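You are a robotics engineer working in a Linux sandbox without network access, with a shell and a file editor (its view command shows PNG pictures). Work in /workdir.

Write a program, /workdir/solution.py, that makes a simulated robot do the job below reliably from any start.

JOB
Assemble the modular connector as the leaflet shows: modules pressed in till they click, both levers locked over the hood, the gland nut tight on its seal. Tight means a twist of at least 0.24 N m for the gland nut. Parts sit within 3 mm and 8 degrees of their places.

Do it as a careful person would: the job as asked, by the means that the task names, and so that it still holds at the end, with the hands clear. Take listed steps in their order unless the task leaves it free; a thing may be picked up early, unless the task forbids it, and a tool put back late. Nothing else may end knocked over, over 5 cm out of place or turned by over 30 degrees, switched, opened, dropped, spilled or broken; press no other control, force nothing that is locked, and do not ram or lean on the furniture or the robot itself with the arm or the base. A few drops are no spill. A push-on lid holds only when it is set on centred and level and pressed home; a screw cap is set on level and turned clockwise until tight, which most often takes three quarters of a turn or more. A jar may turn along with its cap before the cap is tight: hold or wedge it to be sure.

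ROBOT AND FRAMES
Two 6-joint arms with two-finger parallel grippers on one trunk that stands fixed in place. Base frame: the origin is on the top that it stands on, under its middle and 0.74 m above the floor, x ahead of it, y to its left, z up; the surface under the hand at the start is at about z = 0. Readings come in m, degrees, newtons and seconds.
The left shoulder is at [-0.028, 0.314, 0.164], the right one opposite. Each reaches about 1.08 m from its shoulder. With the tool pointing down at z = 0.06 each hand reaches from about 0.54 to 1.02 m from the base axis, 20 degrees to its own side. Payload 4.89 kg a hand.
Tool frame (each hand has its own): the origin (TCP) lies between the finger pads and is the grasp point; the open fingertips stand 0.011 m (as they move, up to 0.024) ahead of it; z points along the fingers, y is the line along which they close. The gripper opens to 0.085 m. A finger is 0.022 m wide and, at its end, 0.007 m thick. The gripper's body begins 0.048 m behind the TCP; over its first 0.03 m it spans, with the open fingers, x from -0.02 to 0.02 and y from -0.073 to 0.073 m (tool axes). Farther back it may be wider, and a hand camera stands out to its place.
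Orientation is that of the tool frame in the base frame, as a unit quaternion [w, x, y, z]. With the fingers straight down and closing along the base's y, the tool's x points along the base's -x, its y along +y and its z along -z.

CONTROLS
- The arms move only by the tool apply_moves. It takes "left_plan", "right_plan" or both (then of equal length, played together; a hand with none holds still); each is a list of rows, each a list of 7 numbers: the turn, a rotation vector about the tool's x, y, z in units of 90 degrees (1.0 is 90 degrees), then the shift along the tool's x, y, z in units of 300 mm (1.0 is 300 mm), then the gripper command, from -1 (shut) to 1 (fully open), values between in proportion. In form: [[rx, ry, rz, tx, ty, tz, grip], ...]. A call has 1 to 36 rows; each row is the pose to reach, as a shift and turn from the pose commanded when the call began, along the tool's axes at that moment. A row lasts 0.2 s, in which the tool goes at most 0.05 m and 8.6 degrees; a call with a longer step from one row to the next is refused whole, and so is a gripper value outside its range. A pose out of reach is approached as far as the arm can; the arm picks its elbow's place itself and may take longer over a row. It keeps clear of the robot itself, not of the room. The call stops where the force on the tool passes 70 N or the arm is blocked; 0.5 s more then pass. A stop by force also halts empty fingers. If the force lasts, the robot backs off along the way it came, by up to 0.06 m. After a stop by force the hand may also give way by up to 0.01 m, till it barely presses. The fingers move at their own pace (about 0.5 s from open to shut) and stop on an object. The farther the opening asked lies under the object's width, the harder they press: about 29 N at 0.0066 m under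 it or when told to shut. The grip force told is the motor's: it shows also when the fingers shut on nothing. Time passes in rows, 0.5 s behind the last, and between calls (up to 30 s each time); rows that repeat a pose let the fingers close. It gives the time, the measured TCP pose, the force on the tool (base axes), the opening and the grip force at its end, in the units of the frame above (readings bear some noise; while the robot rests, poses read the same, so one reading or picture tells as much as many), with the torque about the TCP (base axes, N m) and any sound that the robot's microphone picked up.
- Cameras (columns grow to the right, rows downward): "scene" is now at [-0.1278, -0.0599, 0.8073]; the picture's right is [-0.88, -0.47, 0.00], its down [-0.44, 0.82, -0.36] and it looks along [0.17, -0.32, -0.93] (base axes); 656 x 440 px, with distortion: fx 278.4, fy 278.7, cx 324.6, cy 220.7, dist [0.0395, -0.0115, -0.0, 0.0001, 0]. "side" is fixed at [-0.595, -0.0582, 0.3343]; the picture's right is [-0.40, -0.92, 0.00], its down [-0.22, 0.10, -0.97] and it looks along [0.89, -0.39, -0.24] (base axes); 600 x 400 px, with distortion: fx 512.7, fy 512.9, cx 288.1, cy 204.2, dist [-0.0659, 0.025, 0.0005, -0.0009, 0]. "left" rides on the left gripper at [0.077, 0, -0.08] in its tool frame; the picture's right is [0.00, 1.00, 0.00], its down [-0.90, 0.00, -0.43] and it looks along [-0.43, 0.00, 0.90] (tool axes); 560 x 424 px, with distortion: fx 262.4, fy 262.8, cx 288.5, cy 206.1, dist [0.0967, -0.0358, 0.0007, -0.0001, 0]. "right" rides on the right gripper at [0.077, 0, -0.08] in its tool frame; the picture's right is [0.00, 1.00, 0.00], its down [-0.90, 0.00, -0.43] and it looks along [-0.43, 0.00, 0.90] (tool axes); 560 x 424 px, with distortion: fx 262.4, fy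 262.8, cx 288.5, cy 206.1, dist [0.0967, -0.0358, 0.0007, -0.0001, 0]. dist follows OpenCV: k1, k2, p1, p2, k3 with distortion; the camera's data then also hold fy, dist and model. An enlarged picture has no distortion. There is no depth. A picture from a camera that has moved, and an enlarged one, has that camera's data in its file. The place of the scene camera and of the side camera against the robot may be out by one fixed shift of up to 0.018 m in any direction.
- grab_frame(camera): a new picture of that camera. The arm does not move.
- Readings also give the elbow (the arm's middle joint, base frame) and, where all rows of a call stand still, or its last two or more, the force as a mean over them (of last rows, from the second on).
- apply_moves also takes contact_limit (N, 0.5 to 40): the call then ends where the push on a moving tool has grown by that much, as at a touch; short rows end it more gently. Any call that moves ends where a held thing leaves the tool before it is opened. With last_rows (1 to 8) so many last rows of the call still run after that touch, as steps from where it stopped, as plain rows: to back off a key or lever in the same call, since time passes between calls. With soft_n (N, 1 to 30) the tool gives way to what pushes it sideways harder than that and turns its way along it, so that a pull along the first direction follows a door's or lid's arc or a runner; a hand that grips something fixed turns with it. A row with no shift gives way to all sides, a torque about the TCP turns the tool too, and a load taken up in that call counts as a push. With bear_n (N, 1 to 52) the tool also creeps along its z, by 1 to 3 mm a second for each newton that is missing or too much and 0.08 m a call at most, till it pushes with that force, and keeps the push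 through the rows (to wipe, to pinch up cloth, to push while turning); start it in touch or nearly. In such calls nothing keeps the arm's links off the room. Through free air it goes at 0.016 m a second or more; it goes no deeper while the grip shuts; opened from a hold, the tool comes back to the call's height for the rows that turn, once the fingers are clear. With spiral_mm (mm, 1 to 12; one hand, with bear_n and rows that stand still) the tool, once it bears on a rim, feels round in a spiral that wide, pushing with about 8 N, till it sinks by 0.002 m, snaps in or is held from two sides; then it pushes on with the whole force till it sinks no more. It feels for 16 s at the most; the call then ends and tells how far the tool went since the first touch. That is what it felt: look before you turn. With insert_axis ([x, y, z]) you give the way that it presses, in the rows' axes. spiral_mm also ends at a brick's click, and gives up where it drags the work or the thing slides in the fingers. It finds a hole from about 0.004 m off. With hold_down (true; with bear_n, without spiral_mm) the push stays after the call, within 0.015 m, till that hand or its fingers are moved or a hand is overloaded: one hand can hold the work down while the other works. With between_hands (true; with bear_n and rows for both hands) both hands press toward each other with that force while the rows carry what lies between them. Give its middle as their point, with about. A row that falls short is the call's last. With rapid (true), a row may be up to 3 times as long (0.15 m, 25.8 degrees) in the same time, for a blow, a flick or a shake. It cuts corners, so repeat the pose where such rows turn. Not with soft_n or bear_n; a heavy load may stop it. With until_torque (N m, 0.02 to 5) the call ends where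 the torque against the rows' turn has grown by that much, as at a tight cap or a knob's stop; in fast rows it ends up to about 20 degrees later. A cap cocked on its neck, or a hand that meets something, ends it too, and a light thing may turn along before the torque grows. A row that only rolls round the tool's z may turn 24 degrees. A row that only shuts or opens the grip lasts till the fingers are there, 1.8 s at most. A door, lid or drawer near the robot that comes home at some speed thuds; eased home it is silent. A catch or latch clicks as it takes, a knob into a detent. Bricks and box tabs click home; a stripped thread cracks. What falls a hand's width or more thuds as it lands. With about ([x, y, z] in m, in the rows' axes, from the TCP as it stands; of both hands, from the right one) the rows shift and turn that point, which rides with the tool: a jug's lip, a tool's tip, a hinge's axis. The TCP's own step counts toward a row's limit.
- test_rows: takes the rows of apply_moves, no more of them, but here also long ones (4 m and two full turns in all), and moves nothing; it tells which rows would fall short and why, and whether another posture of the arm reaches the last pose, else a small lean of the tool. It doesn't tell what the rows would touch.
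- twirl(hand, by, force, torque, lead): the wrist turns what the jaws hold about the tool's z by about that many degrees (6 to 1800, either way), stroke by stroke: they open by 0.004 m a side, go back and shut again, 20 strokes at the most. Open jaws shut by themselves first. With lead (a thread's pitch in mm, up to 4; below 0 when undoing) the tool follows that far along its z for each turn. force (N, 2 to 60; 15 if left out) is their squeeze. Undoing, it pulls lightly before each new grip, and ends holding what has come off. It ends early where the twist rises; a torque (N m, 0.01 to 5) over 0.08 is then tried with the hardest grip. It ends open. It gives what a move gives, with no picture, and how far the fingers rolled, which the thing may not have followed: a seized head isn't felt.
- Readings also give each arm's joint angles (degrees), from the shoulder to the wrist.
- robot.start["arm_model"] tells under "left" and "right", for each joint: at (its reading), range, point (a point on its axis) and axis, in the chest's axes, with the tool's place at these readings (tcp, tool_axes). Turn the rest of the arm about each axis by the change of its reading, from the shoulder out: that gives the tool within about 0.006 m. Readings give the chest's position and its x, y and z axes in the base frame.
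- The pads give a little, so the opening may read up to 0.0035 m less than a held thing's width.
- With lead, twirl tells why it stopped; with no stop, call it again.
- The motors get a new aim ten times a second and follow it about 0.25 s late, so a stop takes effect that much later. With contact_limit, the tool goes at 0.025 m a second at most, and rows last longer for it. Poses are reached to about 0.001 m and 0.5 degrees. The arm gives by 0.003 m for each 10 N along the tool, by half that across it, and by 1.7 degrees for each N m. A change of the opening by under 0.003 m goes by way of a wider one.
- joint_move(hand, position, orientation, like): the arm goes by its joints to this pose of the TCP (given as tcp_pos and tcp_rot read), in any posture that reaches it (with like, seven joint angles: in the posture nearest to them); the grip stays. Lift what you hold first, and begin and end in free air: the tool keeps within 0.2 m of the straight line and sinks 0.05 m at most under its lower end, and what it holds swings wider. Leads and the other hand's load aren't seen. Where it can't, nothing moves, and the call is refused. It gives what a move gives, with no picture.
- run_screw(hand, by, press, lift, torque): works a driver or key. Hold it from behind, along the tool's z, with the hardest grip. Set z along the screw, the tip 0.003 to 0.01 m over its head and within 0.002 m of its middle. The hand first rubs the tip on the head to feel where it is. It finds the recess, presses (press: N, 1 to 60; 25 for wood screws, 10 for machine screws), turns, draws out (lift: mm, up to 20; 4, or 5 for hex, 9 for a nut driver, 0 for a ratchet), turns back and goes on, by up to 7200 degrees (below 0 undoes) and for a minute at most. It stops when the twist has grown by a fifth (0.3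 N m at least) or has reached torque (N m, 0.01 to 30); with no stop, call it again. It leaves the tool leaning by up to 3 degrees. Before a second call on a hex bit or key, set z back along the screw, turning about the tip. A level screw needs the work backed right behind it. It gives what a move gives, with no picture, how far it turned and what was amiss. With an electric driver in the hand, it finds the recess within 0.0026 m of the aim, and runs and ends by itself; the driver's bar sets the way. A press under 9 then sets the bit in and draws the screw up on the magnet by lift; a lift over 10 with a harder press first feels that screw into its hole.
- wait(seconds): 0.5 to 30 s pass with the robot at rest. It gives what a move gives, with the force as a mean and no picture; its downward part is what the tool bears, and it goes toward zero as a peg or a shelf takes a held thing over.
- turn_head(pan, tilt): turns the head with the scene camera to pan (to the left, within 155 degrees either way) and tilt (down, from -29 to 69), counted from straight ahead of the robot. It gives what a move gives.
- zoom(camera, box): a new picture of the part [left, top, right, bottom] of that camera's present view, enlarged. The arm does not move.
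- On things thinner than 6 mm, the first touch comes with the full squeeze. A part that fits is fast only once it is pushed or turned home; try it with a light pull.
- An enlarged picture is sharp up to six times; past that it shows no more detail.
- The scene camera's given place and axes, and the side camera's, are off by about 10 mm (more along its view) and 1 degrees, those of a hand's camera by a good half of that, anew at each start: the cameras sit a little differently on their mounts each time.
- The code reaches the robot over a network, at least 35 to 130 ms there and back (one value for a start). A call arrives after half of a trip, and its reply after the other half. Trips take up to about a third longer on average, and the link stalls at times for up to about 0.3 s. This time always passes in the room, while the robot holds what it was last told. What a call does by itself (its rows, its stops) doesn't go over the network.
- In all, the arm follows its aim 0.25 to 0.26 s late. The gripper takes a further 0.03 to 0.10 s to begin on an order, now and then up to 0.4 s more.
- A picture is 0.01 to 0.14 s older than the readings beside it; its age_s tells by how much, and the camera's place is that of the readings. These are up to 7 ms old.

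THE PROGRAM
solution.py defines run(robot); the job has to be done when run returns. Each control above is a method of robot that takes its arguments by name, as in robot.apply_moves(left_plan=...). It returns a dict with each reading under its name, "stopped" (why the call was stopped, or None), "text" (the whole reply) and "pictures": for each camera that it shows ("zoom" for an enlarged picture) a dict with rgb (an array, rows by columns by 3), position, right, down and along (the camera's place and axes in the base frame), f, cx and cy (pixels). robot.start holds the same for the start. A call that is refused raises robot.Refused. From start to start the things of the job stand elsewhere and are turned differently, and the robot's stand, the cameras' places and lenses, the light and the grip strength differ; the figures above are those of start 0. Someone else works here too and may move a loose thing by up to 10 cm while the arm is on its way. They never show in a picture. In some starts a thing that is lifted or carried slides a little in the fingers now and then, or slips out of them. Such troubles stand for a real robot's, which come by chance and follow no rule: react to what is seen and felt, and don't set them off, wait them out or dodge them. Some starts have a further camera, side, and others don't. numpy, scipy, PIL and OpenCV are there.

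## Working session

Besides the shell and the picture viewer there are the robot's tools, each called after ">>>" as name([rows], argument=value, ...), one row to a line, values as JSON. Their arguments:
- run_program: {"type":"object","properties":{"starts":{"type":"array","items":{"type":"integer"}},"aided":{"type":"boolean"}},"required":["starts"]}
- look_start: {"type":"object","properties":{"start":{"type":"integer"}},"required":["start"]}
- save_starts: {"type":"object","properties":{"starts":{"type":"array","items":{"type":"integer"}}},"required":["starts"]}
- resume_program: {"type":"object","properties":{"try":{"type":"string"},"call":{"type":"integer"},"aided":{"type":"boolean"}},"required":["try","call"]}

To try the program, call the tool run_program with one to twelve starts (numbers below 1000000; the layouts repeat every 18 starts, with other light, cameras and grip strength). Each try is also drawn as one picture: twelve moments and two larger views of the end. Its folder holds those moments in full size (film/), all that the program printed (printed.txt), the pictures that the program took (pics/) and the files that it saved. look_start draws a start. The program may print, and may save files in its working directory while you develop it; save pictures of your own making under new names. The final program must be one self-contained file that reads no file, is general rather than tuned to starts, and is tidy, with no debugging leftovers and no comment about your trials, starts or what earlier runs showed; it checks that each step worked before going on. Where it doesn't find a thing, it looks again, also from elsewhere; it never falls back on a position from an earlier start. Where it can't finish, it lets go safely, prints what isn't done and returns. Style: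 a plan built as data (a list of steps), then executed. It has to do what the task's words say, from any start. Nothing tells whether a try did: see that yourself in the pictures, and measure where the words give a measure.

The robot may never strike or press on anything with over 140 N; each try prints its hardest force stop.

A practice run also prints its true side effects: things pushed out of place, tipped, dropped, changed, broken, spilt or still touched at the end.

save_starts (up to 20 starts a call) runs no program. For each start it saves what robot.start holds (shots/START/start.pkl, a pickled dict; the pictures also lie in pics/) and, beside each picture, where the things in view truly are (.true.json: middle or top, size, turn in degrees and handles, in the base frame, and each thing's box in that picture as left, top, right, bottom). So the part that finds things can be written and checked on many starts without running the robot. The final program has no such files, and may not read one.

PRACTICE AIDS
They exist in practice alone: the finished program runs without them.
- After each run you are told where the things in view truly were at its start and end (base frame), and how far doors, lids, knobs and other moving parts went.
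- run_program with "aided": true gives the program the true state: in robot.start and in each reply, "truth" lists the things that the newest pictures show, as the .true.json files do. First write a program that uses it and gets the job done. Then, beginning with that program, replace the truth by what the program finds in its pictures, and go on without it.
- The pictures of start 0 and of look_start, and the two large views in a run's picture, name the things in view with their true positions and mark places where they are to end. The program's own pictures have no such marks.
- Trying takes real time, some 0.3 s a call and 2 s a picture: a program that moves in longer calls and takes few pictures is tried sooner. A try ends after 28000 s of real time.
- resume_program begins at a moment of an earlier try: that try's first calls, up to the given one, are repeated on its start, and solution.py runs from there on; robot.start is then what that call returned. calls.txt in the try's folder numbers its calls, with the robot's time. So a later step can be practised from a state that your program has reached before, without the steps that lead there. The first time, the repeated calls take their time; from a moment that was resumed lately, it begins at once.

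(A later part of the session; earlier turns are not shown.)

```bash
cd /workdir; cat src/40_vision.py src/50_looking.py
```

```text
# ---------------------------------------------------------------- pictures, and fitting shapes to them

HAND_MOUNT = shift(0.077, 0, -0.08) @ turn(Y, -25.466) @ turn(Z, 90)
ON_TABLE = np.array([30, 30, 0, 0, 0, 30])      # how far a fit may move a pose, as in nudge
NEAR_TABLE = np.array([30, 30, 20, 1, 1, 30])
IN_FINGERS = np.array([2, 1, 1, 0, 2, 0.1])
ANYHOW = np.array([30, 30, 30, 30, 30, 30])


def ramp(values, low, high):
    return np.clip((values - low) / (high - low), 0, 1)


def pixels_of(image, places, layers=...):
    """The image's nearest pixel at each place."""
    columns = np.rint(places[..., 0]).clip(0, image.shape[1] - 1).astype(int)
    return image[np.rint(places[..., 1]).clip(0, image.shape[0] - 1).astype(int), columns, layers]


class Camera:
    def __init__(self, name, picture):
        self.name, self.f = name, picture["f"]
        self.centre, self.size = np.array([picture["cx"], picture["cy"]]), np.array(picture["rgb"].shape[1::-1])
        self.error, self.calibrated = np.zeros(6), False     # the nudge by which it sits off its nominal pose
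        self.spread = np.repeat([12, 1] if name == "scene" else [6, 1], 3)
        self.table_hue = np.array([-0.29, 0.22], np.float32)

    def box(self, point, zoom):
        """The part of the picture to enlarge so as to see a point, given in the camera's frame."""
        half = self.size / 2 / zoom
        middle = np.clip(self.centre + self.f * point[:2] / point[2], half, self.size - half)
        return np.r_[middle - half, middle + half].round(1).tolist()


class View:
    """A picture without distortion, and where it was taken from."""

    def __init__(self, camera, picture, nominal_pose, robot_outlines):
        self.camera, self.nominal_pose, self.robot_outlines = camera, nominal_pose, robot_outlines
        self.rgb, self.f, self.centre = picture["rgb"], picture["f"], np.array([picture["cx"], picture["cy"]]) - 0.5
        smooth = cv2.GaussianBlur(self.rgb.astype(np.float32), (0, 0), 0.9)
        self.light = smooth.max(2)
        self.slope = self.strongest_slope(16 * np.sqrt(smooth))
        self.tints = self.colour_maps(np.log(smooth + 8))
        self.cover = np.full(self.light.shape, 9, np.float32)     # the depth of what is known to be in the way
        self.taken = np.zeros(self.light.shape, np.uint8)         # where other things account for a colour

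    @staticmethod
    def strongest_slope(image):
        slopes = np.stack([cv2.Scharr(image, -1, 1, 0), cv2.Scharr(image, -1, 0, 1)], -1) / 32
        return np.take_along_axis(slopes, (slopes ** 2).sum(-1).argmax(2)[..., None, None], 2)[:, :, 0]

    @cached_property
    def edge_distances(self):
        """For each of eight directions, how far each pixel is from an edge that faces that way."""
        dx, dy = np.moveaxis(self.slope * 100, -1, 0).astype(np.int16)
        edges, directions = cv2.Canny(dx, dy, 110, 180, L2gradient=True) > 0, np.arctan2(dy, dx) * 8 / np.pi
        return np.dstack([cv2.distanceTransform(np.uint8(~edges | (abs((directions - k + 4) % 8 - 4) > 0.9)),
                                                cv2.DIST_L2, 3) for k in range(8)])

    def colour_maps(self, logs):
        """How well each pixel has each colour; the table's blue serves as the white balance."""
        hues = logs[..., [0, 2]] - logs[..., [1]]
        for spread in (0.18, 0.1, 0.06):
            table = hues[::4, ::4][norm(hues[::4, ::4] - self.camera.table_hue) < spread]
            if len(table) > self.light.size / 100:
                self.camera.table_hue = np.median(table, 0).clip([-0.42, 0.12], [-0.17, 0.36]).astype(np.float32)
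        red, blue = np.moveaxis(hues - self.camera.table_hue, -1, 0)
        warmth, purple = red - blue, red + blue
        span = float(self.camera.table_hue[1] - self.camera.table_hue[0])
        tints = {"blue": ramp(blue, 0.06, 0.14),
                 "green": ramp(purple, -0.3, -0.6) * ramp(red, 0.15, 0.0),
                 "red": ramp(purple, 0.3, 0.6) * ramp(red, 0.4, 0.6),
                 "orange": ramp(blue, -0.42, -0.58) * ramp(red, 0.5, 0.62),
                 "yellow": ramp(blue, -0.55, -0.8) * ramp(red, 0.68, 0.56) * ramp(red, 0.1, 0.2),
                 "table": ramp(np.hypot(red, blue), 0.16, 0.1)}
        vivid = np.maximum(ramp(abs(purple), 0.25, 0.4), ramp(warmth - span, 0.4, 0.6))
        return dict(tints, grey=ramp(warmth / span, 0.2, 0.5) * (1 - vivid))

    @property
    def pose(self):
        return self.nominal_pose @ nudge(self.camera.error)

    def project(self, points):
        """Pixel places of points in the camera's frame."""
        return points[..., :2] / np.maximum(points[..., 2:], 0.01) * self.f + self.centre

    def shows(self, points):
        places = self.project(points)
        inside = (places[..., 0] > 2) & (places[..., 0] < self.light.shape[1] - 3)
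        inside &= (places[..., 1] > 2) & (places[..., 1] < self.light.shape[0] - 3)
        return inside & (pixels_of(self.cover, places) > points[..., 2])

    def paint(self, mask, outlines, margin, value=None):
        """Fill in the silhouettes of convex sets of points, with a value or else with their depth."""
        to_camera = inv(self.pose)
        for points in sorted((carry(to_camera, points) for points in outlines), key=lambda p: -p[:, 2].mean()):
            ahead, behind = points[points[:, 2] > 0.03], points[points[:, 2] <= 0.03, None]
            cuts = behind + (ahead - behind) * (0.03 - behind[..., 2:]) / (ahead - behind)[..., 2:]
            if len(ahead):
                depth = float(ahead[:, 2].mean())
                hull = cv2.convexHull(self.project(np.vstack([ahead, *cuts])).round().astype(np.int32))
                cv2.fillConvexPoly(mask, hull, value or depth)
                cv2.polylines(mask, [hull], True, value or depth, int(2 * margin * self.f / depth) + 1)

    def share(self, points, colour, counted=True, anywhere=False):
        """The share of the points in sight that have the colour, and the share that is in sight."""
        places = self.project(points)
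        seen = self.shows(points) & counted & ((pixels_of(self.taken, places) == 0) | anywhere)
        tint = pixels_of(self.tints[colour], places)
        total = np.broadcast_to(counted, seen.shape).sum(-1)
        return (tint * seen).sum(-1) / seen.sum(-1).clip(1), seen.sum(-1) / total.clip(1)


def core_share(view, thing, poses, colour):
    """How much of the thing shows that colour at each pose, and how much of it is in sight."""
    counted = thing.shape.mirrors is None or poses[..., 2, :3] @ thing.shape.mirrors.T > 0.6
    return view.share(carry(inv(view.pose) @ poses, thing.shape.core), colour, counted, bool(thing.shape.grips))


def colour_score(view, thing, poses, margin):
    """How well a patch of the thing's colour fills its silhouette, and no more, at each pose."""
    shape, seen_as = thing.shape, inv(view.pose) @ poses
    score, in_sight = core_share(view, thing, poses, thing.colour)
    if len(shape.label):
        score *= 0.7 + 0.3 * view.share(carry(seen_as, shape.label), "yellow")[0]
    score *= ramp(in_sight, 0.2, 0.6)
    hopeful, spill = score > 0.55, np.ones(len(poses))
    points, outward, on_outline, _ = shape.hull_edges.seen_from(inv(seen_as[hopeful])[:, None, :3, 3])
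    around, in_sight = view.share(carry(seen_as[hopeful], points + margin * outward), thing.colour, on_outline)
    spill[hopeful] = 1 - (1 - around) * ramp(in_sight, 0, 0.6)
    return score - 0.6 * spill


def outline_score(view, thing, poses, tolerance):
    """How near the thing's edges come to edges in the picture that run the same way, at each pose."""
    edges, seen_as = thing.shape.rough_edges, inv(view.pose) @ poses
    points, _, on_outline, on_crease = edges.seen_from(inv(seen_as)[:, None, :3, 3])
    points, ahead = carry(seen_as, points), carry(seen_as, points + MM * edges.along)
    places = view.project(points)
    directions = np.rint(np.arctan2(*np.moveaxis((view.project(ahead) - places) * [1, -1], -1, 0)) * 8 / np.pi)
    distances = pixels_of(view.edge_distances, places, directions.astype(int) % 8) * points[..., 2] / view.f
    facing = on_outline | on_crease
    seen = view.shows(points) & facing
    return (ramp(distances, tolerance, 0) * seen).sum(-1) / np.maximum(seen.sum(-1), 0.6 * facing.sum(-1))


def rough_scores(score, views, thing, poses, tolerance):
    return np.concatenate([np.mean([score(view, thing, batch, tolerance) for view in views], 0)
                           for batch in np.array_split(poses, len(poses) // 300 + 1)])


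@dataclass
class Match:
    """Points on a shape's edges, and the edges in a picture that go with them."""
    view: View
    points: np.ndarray
    places: np.ndarray
    normals: np.ndarray
    weights: np.ndarray
    misses: np.ndarray
    marked: np.ndarray


def match_edges(view, thing, pose, reach):
    """For each edge point in sight, the best edge in the picture within reach across it."""
    shape, seen_as = thing.shape, inv(view.pose) @ pose
    eye = inv(seen_as)[:3, 3]
    points, outward, on_outline, on_crease = shape.edges.seen_from(eye)
    kept = np.flatnonzero((on_outline | on_crease) & view.shows(carry(seen_as, points)))
    for body in shape.solids + shape.clutter:
        kept = kept[~body.hides(points[kept], eye)]
    if len(kept) < 12:
        return None
    points = points[kept]
    places, ahead, outside = view.project(carry(seen_as, points + MM * np.stack(
        [0 * points, shape.edges.along[kept], outward[kept]])))
    normals = unit(ahead - places)[:, ::-1] * [1, -1]
    normals *= np.where((normals * (outside - places)).sum(1) < 0, -1, 1)[:, None]
    reach = max(reach * view.f / norm(eye - shape.centre), 2)
    steps = np.linspace(-reach, reach, 2 * int(reach * 1.5) + 3)
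    lines = places[:, None] + normals[:, None] * steps[:, None]
    slopes = cv2.remap(view.slope, lines.astype(np.float32), None, cv2.INTER_CUBIC)
    across = abs((slopes * normals[:, None]).sum(-1))
    merit = ramp(across, 0.8, 2) * across / (across + 3) * ramp(across / (norm(slopes) + 1e-6), 0.8, 0.93)
    merit *= view.shows(np.dstack([(lines - view.centre) / view.f, np.ones(merit.shape)])
                        * carry(seen_as, points)[:, None, 2:])
    merit[:, 1:-1] *= (across[:, 1:-1] >= across[:, 2:]) & (across[:, 1:-1] > across[:, :-2])
    inner, outer = (pixels_of(view.tints[thing.colour], lines + side * normals[:, None]) for side in (-2.5, 2.5))
    liking = merit * (1 + 1.5 * on_outline[kept, None] * (inner - outer).clip(0)) * np.exp(-(steps / reach) ** 2)
    rows, best = np.arange(len(kept)), liking[:, 1:-1].argmax(1) + 1
    before, peak, after = (across[rows, best + k] for k in (-1, 0, 1))
    between = (0.5 * (after - before) / np.maximum(2 * peak - before - after, 1e-6)).clip(-0.5, 0.5)
    misses = steps[best] + between * (steps[1] - steps[0])
    return Match(view, points, places + normals * misses[:, None], normals, merit[rows, best], misses,
                 shape.edges.marked[kept])


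def fit(views, thing, pose, freedom, reach=0.004, axes=None, first_poses=None):
    """Move a pose until the thing's edges lie on those in the pictures.

    With a first pose for each view, the camera's mounting error is fitted along with it.
    """
    camera = views[0].camera
    frame = shift(*carry(pose, thing.shape.centre[None])[0]) if axes is None else axes
    spread = np.r_[freedom, camera.spread * bool(first_poses)]
    state, local = np.r_[np.zeros(6), camera.error], inv(frame) @ pose
    for k, reach in enumerate(np.geomspace(reach, MM, 5 + int(reach / 0.005))):
        poses = first_poses if first_poses and k == 0 else [pose] * len(views)
        matches = [m for v, p in zip(views, poses) if (m := match_edges(v, thing, p, reach))]
        for _ in range(4 if first_poses else 2) if matches else ():
            probes = state + 0.01 * np.eye(13, 12, -1)
            misses = np.hstack([
                ((m.view.project(carry(inv(m.view.nominal_pose @ nudge(probes[:, 6:])) @ frame @ nudge(probes[:, :6])
                                       @ local, m.points)) - m.places) * m.normals).sum(-1) for m in matches])
            weights = np.concatenate([m.weights for m in matches])
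            scale = max(0.5, 1.5 * np.median(np.r_[abs(misses[0])[weights > 0], 0]))
            weights = weights / (scale ** 2 + misses[0] ** 2)
            jacobian = (misses[1:] - misses[0]) / 0.01 * spread[:, None]
            pull = jacobian * weights @ misses[0] + state / np.where(spread > 0, spread, np.inf)
            state = state - spread * np.linalg.solve(jacobian * weights @ jacobian.T + np.eye(12), pull)
        pose, camera.error = frame @ nudge(state[:6]) @ local, state[6:]
    return pose


def edge_score(view, thing, pose, marks_only=False):
    """The share of the thing's edges in sight that the picture bears out."""
    match = match_edges(view, thing, pose, 0.001)
    if match is None:
        return 0.0
    tolerance = max(1.2, 0.0006 * view.f / gap(view.pose, pose)[0])
    borne_out = (ramp(match.weights, 0, 0.25) * (abs(match.misses) < tolerance))[match.marked | (not marks_only)]
    return borne_out.sum() / max(len(borne_out), 8)


def quality(views, thing, pose):
    """How well the views bear out a pose. In front of things of the same colour only edges tell much."""
    scores = []
    for view in views:
        mingled = pixels_of(view.taken, view.project(carry(inv(view.pose) @ pose, thing.shape.core))).mean()
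        colour = colour_score(view, thing, pose[None], 0.003)[0].clip(0, 1 - 0.7 * mingled)
        scores.append(0.6 * edge_score(view, thing, pose) + 0.4 * colour)
    return np.mean(scores)


def places_around(middle, distance, step):
    """A grid of points on the table's level."""
    offsets = np.arange(-(distance // step), distance // step + 1) * step
    grid = np.stack(np.meshgrid(offsets, offsets, 0), -1).reshape(-1, 3)
    return middle * (X + Y) + grid[norm(grid) <= distance]


def poses_near(thing, distance):
    """The thing's pose, shifted about on the table."""
    return shift(*places_around(0 * X, distance, thing.shape.step).T) @ thing.pose


def resting_poses(view, thing, places, leaning=False):
    """The ways in which a thing can rest, or else lean, at those of the places where the view shows its colour."""
    shape, poses, dice = thing.shape, [], np.random.default_rng(0)
    rests = turn(Rotation.random(60, random_state=0).as_rotvec(degrees=True)) if leaning else shape.rests
    for rest in rests:
        rest = shape.laid(rest @ shift(*-shape.centre))
        middle = carry(rest, shape.core).mean(0) * (1 if shape.mirrors is None else 2)
        probes = places[:, None] + middle + shape.radius * ring(300, 0, sides=5)
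        spots = places[view.share(carry(inv(view.pose), probes), thing.colour, anywhere=places[:, 2:] > 0)[0] > 0.35]
        span = 360 / (tilt_of(shape.twins) < 1).sum() if abs(rest[2, 2]) > 0.99 else 360
        yaws = np.linspace(0, span, int(np.ceil(np.radians(span) * shape.radius / shape.step / 1.5)), endpoint=False)
        spot, yaw = np.divmod(dice.permutation(len(spots) * len(yaws))[:400 if leaning else 40000], len(yaws))
        poses.append(shift(*spots[spot].T) @ (turn(Z, yaws) @ rest)[yaw])
    poses = np.concatenate(poses)
    facing_the_robot = (poses[:, :2, 1] * poses[:, :2, 3]).sum(1) > 0
    return poses[facing_the_robot] if shape is LEAFLET else poses


def shaken_into_place(views, thing, poses, freedom):
    """Let each of these rough poses climb to a better one by random steps. Returns them, the best first."""
    dice, centre = np.random.default_rng(0), shift(*thing.shape.centre)
    for size in (1, 0.8, 0.6, 0.4):
        steps = dice.normal(0, size * np.minimum(freedom, [2, 2, 2, 8, 8, 8]), (10, len(poses), 6))
        middles = shift(*(poses @ centre)[:, :3, 3].T)
        trials = np.concatenate([poses, *(middles @ nudge(steps) @ inv(middles) @ poses)])
        scores = (rough_scores(outline_score, views, thing, trials, 0.0035 * size ** 0.5)
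                  + 0.5 * rough_scores(colour_score, views, thing, trials, 0.003)).reshape(-1, len(poses))
        poses = trials[scores.argmax(0) * len(poses) + np.arange(len(poses))][np.argsort(-scores.max(0))]
        poses = poses[:len(poses) * 2 // 3 + 1]
    return poses


def likeliest(views, thing, poses, freedom=ON_TABLE, count=8):
    """Fit the most promising of many rough poses. Returns the best fit's quality and pose."""
    shape, fits, reach = thing.shape, [(0.0, None)], 1.3 * thing.shape.step
    scores = rough_scores(colour_score, views, thing, poses, shape.step)
    hopeful = np.argsort(-scores)[:(scores > max(0.15, scores.max(initial=0) - 0.55)).sum()]
    poses = poses[hopeful]
    if shape.grips and len(poses):
        scores = 0.5 * scores[hopeful] + rough_scores(outline_score, views, thing, poses, 0.004)
        poses, reach = shaken_into_place(views, thing, poses[np.argsort(-scores)[:200]], freedom), 0.002
    while len(poses) and len(fits) <= count:
        pose = fit(views, thing, poses[0], freedom, reach)
        fits.append((quality(views, thing, pose), pose))
        alike = np.min([abs(poses - poses[0] @ twin)[:, :3, :3].max((1, 2)) for twin in shape.twins], 0) < 0.35
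        poses = poses[~alike | (norm((poses - poses[0])[:, :3, 3]) > 2 * reach)]
    return max(fits, key=lambda found: found[0])


# ---------------------------------------------------------------- looking for things

POLE = solid(ring(19, 100), ring(19, 700) - 0.122 * X)     # the mast as far up as the head's camera sees it


def robot_outlines(cell):
    """The robot as convex sets of points."""
    outlines = [body.corners for body in MAST[:2] + [POLE]]
    for arm in cell.arms:
        outlines.append(np.vstack([ring(77, 0), ring(62, 230)]) + arm.chain.base * [1, 1, 0])
        for centres, radii in arm.chain.links(arm.stance):
            outlines += [centre + 1.2 * radius * BEVELS for centre, radius in zip(centres, radii)]
        for side in arm.pose @ HALF_TURNS @ shift(0, arm.width / 2, fingertip(arm.width)):
            outlines += [carry(side, slab(-11, 11, 0, 7.5, 0, -37.5)),
                         carry(side, np.vstack([slab(-11, 11, 7, 14, -20), slab(-19, 19, 2, 31, -42, -65)]))]
    return outlines


def mask_for(cell, view, thing):
    """Keep the robot and the other things out of what the view is asked about this thing."""
    margin = 0.0012 if view.camera.calibrated and view.camera is not cell.camera else 0.003
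    others = [(other, body.corners) for other in cell.things.values() if other is not thing and other.pose is not None
              for body in other.solids()]
    view.cover[:], view.taken[:] = 9, 0
    view.paint(view.cover, view.robot_outlines + [points for _, points in others if np.ptp(points[:, 2]) > 0.012], margin)
    view.paint(view.cover, [carry(arm.pose @ inv(arm.hold), arm.load.shape.corners)
                            for arm in cell.arms if arm.load not in (None, thing)], 0.003)
    view.paint(view.taken, [points for other, points in others if other.colour == thing.colour], margin, 1)
    return view


def hand_view(cell, arm, middle, radius):
    """A picture from the hand's camera, enlarged to hold a ball of that radius."""
    point = carry(inv(arm.pose @ HAND_MOUNT @ nudge(arm.camera.error)), middle[None])[0]
    zoom = np.clip(arm.camera.size[1] / 2 / (arm.camera.f * radius / point[2]), 1, 5)
    picture = cell.robot.zoom(camera=arm.name, box=arm.camera.box(point, zoom))["pictures"]["zoom"]
    return View(arm.camera, picture, arm.pose @ HAND_MOUNT, robot_outlines(cell))


def scene_view(cell):
    """The whole bench from the head's camera, pieced together from enlarged pictures."""
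    cell.call("turn_head", pan=0, tilt=69)
    camera, zoom = cell.camera, 2.6
    low, high = camera.centre - camera.f * np.array([0.92, 0.52]), camera.centre + camera.f * np.array([0.92, 0.7])
    low, high = np.maximum(low, 0), np.minimum(high, camera.size)
    tile = camera.size * ((high - low) / camera.size).max() * 0.52
    f, centre, size = camera.f * zoom, (camera.centre - low - 5) * zoom, ((high - low - 10) * zoom).astype(int)
    total, weight = 0, 1e-6
    for corner in itertools.product(*zip(low, high - tile)):
        picture = cell.robot.zoom(camera="scene", box=np.r_[corner, corner + tile].round(1).tolist())["pictures"]["zoom"]
        scale = f / picture["f"]
        warp = np.c_[scale * np.eye(2), centre - 0.5 - scale * np.array([picture["cx"] - 0.5, picture["cy"] - 0.5])]
        fade = np.outer(*(np.bartlett(n + 2)[1:-1] for n in picture["rgb"].shape[:2]))
        total = total + cv2.warpAffine(picture["rgb"] * fade[..., None], warp, tuple(size))
        weight = weight + cv2.warpAffine(fade, warp, tuple(size))[..., None]
    pose = shift(*picture["position"]) @ turn(rotvec(np.c_[picture["right"], picture["down"], picture["along"]]))
    return View(camera, dict(rgb=total / weight, f=f, cx=centre[0], cy=centre[1]), pose, robot_outlines(cell))


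def viewpoints(cell, arm, middle, radius, ignore=(), earlier=(), slant=25, side=0 * X, off_centre=0.0):
    """Tool poses with a clear sight of a place, the best first: unlike the earlier views, or from a given side."""
    nearest = 0.17 + 0.6 * radius
    yaws, leans, backs = (grid.ravel() for grid in np.meshgrid(np.arange(0, 360, 20), [3, 25, 45], [0, 0.07, 0.18]))
    eyes = shift(*middle) @ turn(Z, yaws) @ turn(X, 180 - leans) @ shift(off_centre, 0, -nearest - backs)
    tools = eyes @ inv(HAND_MOUNT)
    stances = arm.chain.stance(tools)
    usable = arm.room(stances, OPEN, travelling=True) > LEEWAY
    eyes, tools, stances = eyes[usable], tools[usable], stances[usable]
    if not len(tools):
        return tools
    shares = np.linspace(0.1, 0.9, 12)
    cone = middle + shares[:, None] * (eyes[:, None, :3, 3] - middle), min(radius, 0.03) * (1 - shares)
    sight = np.min([clearance(cell.solids(ignore) + MAST, *cone), spacing(*cone, *joined(arm.chain.links(stances)[:4])),
                    spacing(*cone, *joined(arm.other.chain.links(arm.other.stance)))], 0)
    costs = arm.effort(tools) + abs(leans[usable] - slant) / 20 + 3 * backs[usable] + 150 * (0.003 - sight).clip(0)
    costs += 6 * eyes[:, :3, 2] @ side
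    for view in earlier:
        costs += 1.5 * ramp(gap(view.pose, eyes)[1], 100, 0) + ramp(eyes[:, :3, 2] @ view.pose[:3, 2], 0.8, 1)
    return tools[np.argsort(costs)]


def look_at(cell, arm, middle, radius, **wishes):
    """Take a picture of a place; None if the arm can't get there."""
    arm.other.park()
    for tool in viewpoints(cell, arm, middle, radius, **wishes)[:6]:
        if arm.can_travel(tool):
            arm.opening = OPEN
            arm.travel(tool)
            return hand_view(cell, arm, middle, radius)
    return None
```

```bash
cd /workdir; cat src/55_finding.py src/60_handling.py
```

```text
# ---------------------------------------------------------------- finding things

MEASURED, SIGHTED, GUESSED = 0.001, 0.004, 0.012     # degrees of doubt about a pose


def calibrate_scene_camera(cell, view):
    """Find how the head's camera really sits from the round feet of the mast and the arms."""
    bases = [shift(*arm.chain.base[:2]) for arm in cell.arms]
    feet = Thing("feet", Shape(
        solids=[solid(ring(48, 0, 78))] + [solid(ring(75.7, 0, 1, sides=36)).at(base) for base in bases],
        clutter=[MAST[1], POLE] + [solid(ring(66, 20, 200)).at(base) for base in bases]), "grey")
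    guesses = [fit([view], feet, pose, NEAR_TABLE, 0.02) for pose in shift(*places_around(0 * X, 0.045, 0.02).T)]
    first_pose = max(guesses, key=lambda pose: edge_score(view, feet, pose))
    fit([view], feet, shift(), np.zeros(6), first_poses=[first_pose])
    view.camera.calibrated = edge_score(view, feet, shift()) > 0.6
    view.camera.error *= view.camera.calibrated


def calibrate_hand_camera(cell, arm):
    """Find how a hand's camera really sits, and with it the housing's pose, from several sides."""
    housing, tried, views, first_poses = cell.housing, [], [], []
    for off_centre, slant in ((0, 25), (0.08, 25), (-0.08, 25), (0, 3), (0, 45), (0.05, 3), (-0.05, 45), (0, 25)):
        view = len(views) < 5 and look_at(cell, arm, housing.centre, 0.13, ignore=[housing], earlier=tried,
                                          slant=slant, off_centre=off_centre)
        if view:
            tried.append(mask_for(cell, view, housing))
            score, pose = likeliest([view], housing, poses_near(housing, 0.03), NEAR_TABLE, count=2)
            if score > 0.65:
                views.append(view)
                first_poses.append(pose)
    if len(views) >= 3:
        pose = fit(views, housing, housing.pose, ON_TABLE, 0.003, first_poses=first_poses)
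        arm.camera.calibrated = min(edge_score(view, housing, pose) for view in views) > 0.5
    if not arm.camera.calibrated:
        arm.camera.error = np.zeros(6)
        raise Setback(f"the {arm.name} camera's views of the housing do not agree")
    cell.note(housing, pose, MEASURED)


def find_table(view):
    """The part of the table top that the view shows."""
    places = places_around(0 * X, 1.0, 0.005)
    bare, in_sight = view.share(carry(inv(view.pose), places[:, None] + ring(8, 0, sides=6)), "table")
    outline = places[bare * in_sight > 0.95]
    outline = outline[ConvexHull(outline[:, :2]).vertices]
    return solid(outline - Z, outline + Z)


def table_places(cell, step, margin=0.0):
    places = places_around(0 * X, 1.0, step)
    return places[cell.table.distance(places) < -margin]


def perches(cell, thing, places):
    """Places on the table, together with those on top of whatever stands there."""
    layers, solids = [places], cell.solids([thing])
    for body in solids:
        roofs = body.planes[body.planes[:, 2] > 0.01]
        tops = places + (-(places @ roofs[:, :3].T + roofs[:, 3]) / roofs[:, 2]).min(1, keepdims=True) * Z
        layers.append(tops[(body.distance(tops) < 0.1 * MM) & (tops[:, 2] < 0.13)])
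    places = np.vstack(layers)
    return places[clearance(solids, places[:, None] + 0.003 * Z) > -0.006]


def possible_poses(cell, view, thing, places, leaning=False):
    """Rough poses for a thing at these places. A part may also lie on other things, or be in its seat."""
    if not thing.shape.grips:
        return resting_poses(view, thing, places)
    poses = [resting_poses(view, thing, perches(cell, thing, places), lean) for lean in {False, leaning}]
    if cell.housing.pose is not None and norm(places - cell.housing.pose[:3, 3]).min() < 0.02:
        poses += [shift(z=height) @ cell.housing.pose @ thing.seats for height in np.arange(0, thing.rim, 0.003)]
    return np.concatenate(poses)


def sight_things(cell, view):
    """Search a view for the things that are missing; the clearest finds are taken first."""
    for least in (0.72, 0.55):
        for thing in cell.missing:
            poses = possible_poses(cell, mask_for(cell, view, thing), thing, table_places(cell, thing.shape.step))
            score, pose = likeliest([view], thing, poses)
            if score > (least if thing.colour == "grey" and thing.shape.grips else 0.45):
                sure = score > 0.72 and view.camera.calibrated and gap(pose, thing.shape.laid(pose))[0] < 0.003
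                cell.note(thing, pose, SIGHTED if sure else GUESSED)


def look_elsewhere(cell, places, odds):
    """Send a hand's camera to where the missing things most likely are; the odds for that place go down."""
    known = [thing.centre for thing in cell.things.values() if thing.pose is not None]
    hints = [thing.whereabouts for thing in cell.missing if thing.whereabouts is not None] or [np.mean(known, 0)]
    weights = (norm(places[:, None] - places) < 0.08) * np.exp(-norm((places - hints[0])[:, :2]) / 0.1)
    for _ in range(12):
        middle = places[(weights @ odds * odds ** 0.1).argmax()]
        odds[norm(places - middle) < 0.06] *= 0.3
        for arm in sorted(cell.arms, key=lambda arm: abs(norm(arm.chain.base - middle) - 0.55)):
            if view := look_at(cell, arm, middle + 0.01 * Z, 0.15):
                return view
    return None


def look_closer(cell):
    """Settle what the first sight has left in doubt."""
    for arm in sorted(cell.arms, key=lambda arm: norm(arm.chain.base - cell.housing.centre)):
        if not arm.camera.calibrated:
            calibrate_hand_camera(cell, arm)
    for part in cell.things.values():
        if part.shape.grips and part.pose is not None and part.fitted is None and part.doubt == GUESSED:
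            inspect(cell, part)
            if part.pose is not None:
                part.fitted = seat_taken(cell, part)


def seat_taken(cell, part):
    """The seat into which the part has sunk, if it has."""
    poses = inv(cell.housing.pose) @ part.pose @ part.shape.twins
    offset = min(inv(part.seats[0]) @ poses, key=lambda offset: norm(rotvec(offset)))
    yaw = yaw_of(offset) if len(part.seats) > 1 else 0
    if norm(offset[:2, 3]) < 0.003 and offset[2, 3] < part.slack and gap(offset, turn(Z, yaw))[1] < 8:
        return part.seats[0] @ turn(Z, yaw)
    return None


def survey(cell, _=None):
    """Find everything afresh: with the head's camera, then with the hands' where that one cannot see."""
    for arm in cell.arms:
        if cell.things["leaflet"].pose is None and arm.pose[2, 3] < 0.33:
            arm.glide(shift(z=0.34 - arm.pose[2, 3]) @ arm.aim)
    for arm in sorted(cell.arms, key=lambda arm: arm.stance[0]):
        arm.park()
    view = scene_view(cell)
    if not cell.camera.calibrated:
        calibrate_scene_camera(cell, view)
    for thing in cell.things.values():
        thing.pose = None
    cell.table = find_table(mask_for(cell, view, cell.housing))
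    places = table_places(cell, 0.02)
    odds = 1.0 * (clearance(cell.feet, places[:, None]) > 0.005)
    for _ in range(14):
        sight_things(cell, view)
        if cell.things["leaflet"].pose is None:
            break
        bare, in_sight = mask_for(cell, view, cell.housing).share(
            carry(inv(view.pose), places[:, None] + ring(20, 0, sides=12)), "table", anywhere=True)
        odds *= np.where(in_sight < 1, 1, np.where(bare > 0.9, 0.01, 0.4))
        odds *= clearance(cell.things["leaflet"].solids(), places[:, None]) > 0
        if cell.housing.pose is not None:
            look_closer(cell)
        if not cell.missing:
            return
        if not (view := look_elsewhere(cell, places, odds)):
            break
    raise Setback("not found: " + ", ".join(thing.name for thing in cell.missing))


def measure(cell, views, part):
    """The quality and pose of the best fit of a part near its known place: resting, or else leaning."""
    places = places_around(part.centre, 0.03, part.shape.step)
    score, pose = likeliest(views, part, possible_poses(cell, views[0], part, places))
    if len(views) > 1:
        poses = np.concatenate([possible_poses(cell, views[-1], part, places, leaning=True), part.pose[None]])
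        free_score, free_pose = likeliest(views, part, poses, ANYHOW)
        if free_score > score + 0.05:
            return free_score, free_pose
    return score, pose


def contacts_shown(views, part):
    """How well contacts show on a module's top and on its foot; NaN for an end that is not in sight."""
    scores = np.full(2, np.nan)
    for (k, pose), view in itertools.product(enumerate([part.pose, part.pose @ END_FOR_END]), views):
        top = inv(view.pose) @ pose @ shift(z=0.042)
        if unit(inv(top)[:3, 3])[2] > 0.4 and view.shows(carry(top, ring(6, 0))).mean() > 0.6:
            pose = fit([view], part.close_up, pose, ANYHOW / 100, 0.0015)
            scores[k] = np.fmax(scores[k], edge_score(view, part.close_up, pose, marks_only=True))
    return scores


def inspect(cell, part):
    """Measure a part's pose from close by; its pose becomes None if it is not there."""
    takers = [take.arm for take in direct_takes(cell, part, part.pose)[:1]]
    arms = sorted(cell.arms, key=lambda arm: (arm not in takers, arm is not cell.working_arm))
    views, score, ends_known = [], 0, part.shape is not MODULE
    for sign in (1, -1, 1, -1):
        lying = abs(part.pose[2, 2]) < 0.7
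        side = sign * part.pose[:3, 2] * lying
        view = next(filter(None, (look_at(cell, arm, part.centre, part.shape.radius + 0.03, ignore=[part],
                                          earlier=views, slant=45 if lying else 25, side=side) for arm in arms)), None)
        if view is None:
            break
        views.append(mask_for(cell, view, part))
        score, pose = measure(cell, views, part)
        if score < 0.35:
            break
        part.pose = pose @ END_FOR_END if part.shape is MODULE and pose[:3, 2] @ part.pose[:3, 2] < -0.5 else pose
        if score > (0.72 if len(views) > 1 else 0.8) and (len(views) > 1 or tilt_of(pose) < 1 and pose[2, 3] < 0.003):
            if ends_known := part.shape is not MODULE or not np.isnan(contacts_shown(views, part)).all():
                break
    if score < 0.55 or not ends_known:
        part.pose = None
    elif part.shape is MODULE and np.nan_to_num(contacts_shown(views, part), nan=0.45).argmax():
        part.pose = part.pose @ END_FOR_END
    part.doubt = MEASURED


def glance(cell, arm, middle):
    """A last look before the hand goes down. What is no longer in its place goes missing."""
    view = hand_view(cell, arm, middle, 0.12)
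    for thing in cell.things.values():
        if thing.pose is not None and thing.fitted is None:
            bare, in_sight = core_share(mask_for(cell, view, thing), thing, thing.pose, "table")
            if bare > 0.5 and in_sight > 0.4:
                if not (arm.load and thing.shape.grips):
                    raise Setback(f"the {thing.name} is no longer in its place")
                thing.pose = None
    return view


def confirm(cell, view, thing):
    """Bring the pose of the thing under the hand up to date."""
    pose = fit([mask_for(cell, view, thing)], thing.close_up, thing.pose, ON_TABLE / 10, 0.004)
    before, after = edge_score(view, thing, thing.pose), edge_score(view, thing, pose)
    if max(before, after) < 0.45:
        raise Setback(f"the {thing.name} is not where it should be")
    if after > before - 0.05:
        cell.note(thing, pose, MEASURED)


def check_load(cell, arm):
    """Measure how the held part sits between the fingers; False if it is not near where it should be."""
    part, expected = arm.load.close_up, arm.pose @ inv(arm.hold)
    view = hand_view(cell, arm, carry(expected, part.shape.centre[None])[0], part.shape.radius + 0.015)
    pads = arm.pose @ shift(z=fingertip(arm.width) - 0.006)
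    fits = []
    drops = np.arange(0, 0.6 * part.shape.radius + 0.002, 0.004)
    for lean, x, drop in itertools.product((0, -4, 4, -15, 15), (0, -0.004, 0.004), drops):
        guess = shift(z=-drop) @ pads @ shift(x) @ turn(Y, lean) @ inv(pads) @ expected
        pose = fit([view], part, guess, IN_FINGERS * [1, 1, 1, 1, bool(lean), 1], 0.002, pads)
        fits.append((edge_score(view, part, pose) - min(5 * gap(pose, expected)[0], 0.06) - 0.08 * bool(lean), pose))
        if fits[-1][0] > 0.85:
            break
    score, pose = max(fits, key=lambda found: found[0])
    if score > 0.45:
        arm.hold = inv(pose) @ arm.pose
    return score > 0.45


# ---------------------------------------------------------------- taking and moving parts

@dataclass
class Take:
    """One way to pick up a part."""
    cost: float
    arm: Arm
    grip: Grip
    twin: np.ndarray
    hold: np.ndarray
    opening: float
    room: float
    goal: np.ndarray = None     # where the part goes: its seat, or its pose on the table

    def tool(self, part_pose):
        return part_pose @ self.twin @ self.hold


def crowding(room):
    return np.clip(1 - room / 0.025, 0, 1)


def takes(arm, part, pose, grip, holds):
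    """The ways in which the arm can get these holds of a part at that pose."""
    twins = part.shape.twins
    tools = (pose @ twins)[:, None] @ holds
    tilts = 180 - tilt_of(tools)
    pairs = np.argwhere((tilts < 66) & (abs(tools[..., 2, 1]) < abs(tools[..., 2, 1]).min() + 0.15))
    tools, tilts = tools[tuple(pairs.T)], tilts[tuple(pairs.T)]
    found = []
    for margin, cost in ((0.024, 0), (0.011, 0.6)) if len(pairs) else ():
        room = arm.room_for(tools, grip.width + margin, [part])
        costs = cost + crowding(room) + (tilts / 60) ** 2 + arm.effort(tools)
        found += [Take(costs[k], arm, grip, twins[i], holds[j], grip.width + margin, room[k])
                  for k, (i, j) in enumerate(pairs) if room[k] > 0]
    return found


def direct_takes(cell, part, pose):
    """The ways to bring a part from that pose straight to its seat, the best first."""
    grip = part.shape.grips[0]
    flips = HALF_TURNS if len(part.seats) == 1 else HALF_TURNS[:1]
    found = []
    for arm, hold in itertools.product(cell.arms, shift(x=part.aside) @ flips @ grip.hold()):
        tools = cell.housing.pose @ part.seats @ hold
        room = arm.room_for(tools, grip.width + 0.016, cell.assembly + [part])
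        room[arm.chain.stance(tools)[:, 1] < 0.28] = -1
        if room.max() > 0:
            for take in takes(arm, part, pose, grip, hold[None]):
                take.cost += 2 * crowding(room.max())
                take.goal, take.room = part.seats[room.argmax()], min(take.room, room.max() + 0.012)
                found.append(take)
    return sorted(found, key=lambda take: take.cost)


def leaning_takes(cell, part, pose, most_lean=180):
    """The best way to pick up a part for each arm, grip and lean about the line between the fingers."""
    found = []
    body = LINK_SPHERES[4]
    for (rank, grip), lean in itertools.product(enumerate(part.shape.grips), range(-most_lean, most_lean + 1, 10)):
        holds = grip.hold(lean, grip.depth + np.array([5, 2.5, 0, -2, -4, -7]) * MM)
        pads = slab(-9, 9, 0, 0, 0, -5) + fingertip(grip.width) * Z
        bite = -clearance(part.shape.solids, carry(holds, np.vstack([pads, pads * Z])))
        holds = holds[(bite > 0.004) & (clearance(part.shape.solids, carry(holds, body[:, :3]), body[:, 3]) > 0.005)]
        for arm in cell.arms if len(holds) else ():
            options = takes(arm, part, pose, grip, holds)
            for take in options:
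                take.cost += 0.3 * rank + 100 * gap(take.hold, holds[0])[0]
            found += sorted(options, key=lambda take: take.cost)[:1]
    return found


def free_spots(cell, part):
    """Clear places on the table, the handiest first."""
    spots = table_places(cell, 0.015, margin=0.08) + 0.005 * Z
    feet = [foot.at(shift(), 0.035) for foot in cell.feet]
    room = clearance(cell.solids([part]) + feet, spots[:, None], norm(part.shape.corners[:, :2]).max())
    costs = 0.5 * norm(spots - cell.housing.centre) + norm(spots - 0.25 * X) - 8 * room
    chosen = []
    for k in np.argsort(costs):
        if room[k] > 0.015 and len(chosen) < 12 and all(norm(spots[k] - spot) > 0.05 for spot in chosen):
            chosen.append(spots[k])
    return [shift(x, y) for x, y, _ in chosen]


def moving_take(cell, part, ways):
    """One of the ways to hold a part, with a place where it can then be fitted from, or be stood up from."""
    options = []
    for take, tumble in itertools.product(ways, (0, 90, -90)):
        rest = part.shape.laid(turn(take.hold[:3, 1], tumble))
        tilt = 180 - tilt_of(rest @ take.hold)
        if tilt < 66 and any(abs(rest[2, :3] @ way[2, :3]) > 0.97 for way in part.shape.rests):
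            options.append((take.cost + (tilt / 60) ** 2 + abs(tumble) / 30, tumble, rest, take))
    spots = free_spots(cell, part)

    def places(take, rest):
        for spot in spots:
            goals = spot @ turn(Z, np.arange(0, 360, 20)) @ rest
            room = take.arm.room_for(goals @ take.hold, take.opening, [part])
            yield from goals[[k for k in np.argsort(crowding(room) + take.arm.effort(goals @ take.hold))[:3]
                              if room[k] > 0.008]]

    def handy(goal, tumble):
        onward = leaning_takes(cell, part, goal, 50) if tumble else direct_takes(cell, part, goal)
        return any(take.room > 0.012 for take in onward)

    for _, tumble, rest, take in sorted(options, key=lambda option: option[0]):
        if take.arm.load or approachable(take.arm, take.tool(part.pose)):
            for take.goal in places(take, rest):
                if handy(take.goal, tumble) and approachable(take.arm, take.goal @ take.hold):
                    return take
    raise Setback(f"there is no way to move the {part.name}")


def approachable(arm, *tools):
    return all(arm.can_travel(way_in(tool)[0]) for tool in tools)


def choose_take(cell, part):
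    """The best way to go on with a part, and whether it leads straight to the seat."""
    for take in direct_takes(cell, part, part.pose)[:12]:
        if approachable(take.arm, take.tool(part.pose), cell.housing.pose @ take.goal @ take.hold):
            return take, True
    return moving_take(cell, part, leaning_takes(cell, part, part.pose)), False


def pick(cell, part, take):
    arm = take.arm
    arm.opening = take.opening
    arm.travel(way_in(take.tool(part.pose))[0])
    confirm(cell, glance(cell, arm, part.centre), part)
    way = way_in(take.tool(part.pose))
    arm.glide(way[1])
    if arm.glide(way[3], way[4], contact_limit=6):
        raise arm.held_up(f"the fingers met something on the way to the {part.name}")
    arm.set_opening(0)
    if not -0.005 < arm.width - take.grip.width < 0.002:
        arm.set_opening(take.opening)
        raise arm.held_up(f"the fingers did not close squarely on the {part.name}")
    arm.load, arm.hold, part.pose = part, take.hold, None
    arm.rise()


def set_down(cell, part, take):
    arm = take.arm
    arm.travel(way_in(take.goal @ arm.hold)[0])
    if check_load(cell, arm):
        view = mask_for(cell, hand_view(cell, arm, take.goal[:3, 3], 0.12), cell.housing)
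        bare, in_sight = view.share(carry(inv(view.pose), places_around(take.goal[:3, 3], 0.045, 0.005)), "table")
        if (1 - bare) * in_sight > 0.1:
            raise arm.held_up(f"the place for the {part.name} is not clear")
    way = way_in(take.goal @ arm.hold)
    arm.glide(way[3], shift(z=-0.003) @ way[4], contact_limit=3)
    pose = arm.pose @ inv(arm.hold)
    arm.release(take.opening - take.grip.width)
    cell.note(part, part.shape.laid(pose), SIGHTED)
    arm.rise()


def bring_in_reach(cell, part):
    """Move and stand up a part until it can go straight to its seat; returns that way to take it."""
    for _ in range(5):
        if part.pose is not None:
            inspect(cell, part)
        if part.pose is None:
            raise Setback(f"the {part.name} is not where it was")
        take, direct = choose_take(cell, part)
        if direct:
            return take
        pick(cell, part, take)
        set_down(cell, part, take)
    raise Setback(f"the {part.name} could not be brought within reach")


def fetch(cell, part, base):
    """Bring a part over its seat on the base. Returns the arm that holds it and the seat's pose."""
    take = bring_in_reach(cell, part)
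    arm = take.arm
    pick(cell, part, take)
    arm.travel(way_in(cell.housing.pose @ take.goal @ arm.hold)[0])
    if not check_load(cell, arm):
        raise Setback(f"the {part.name} has slid in the fingers")
    confirm(cell, glance(cell, arm, base.centre), base)
    return arm, cell.housing.pose @ take.goal
```

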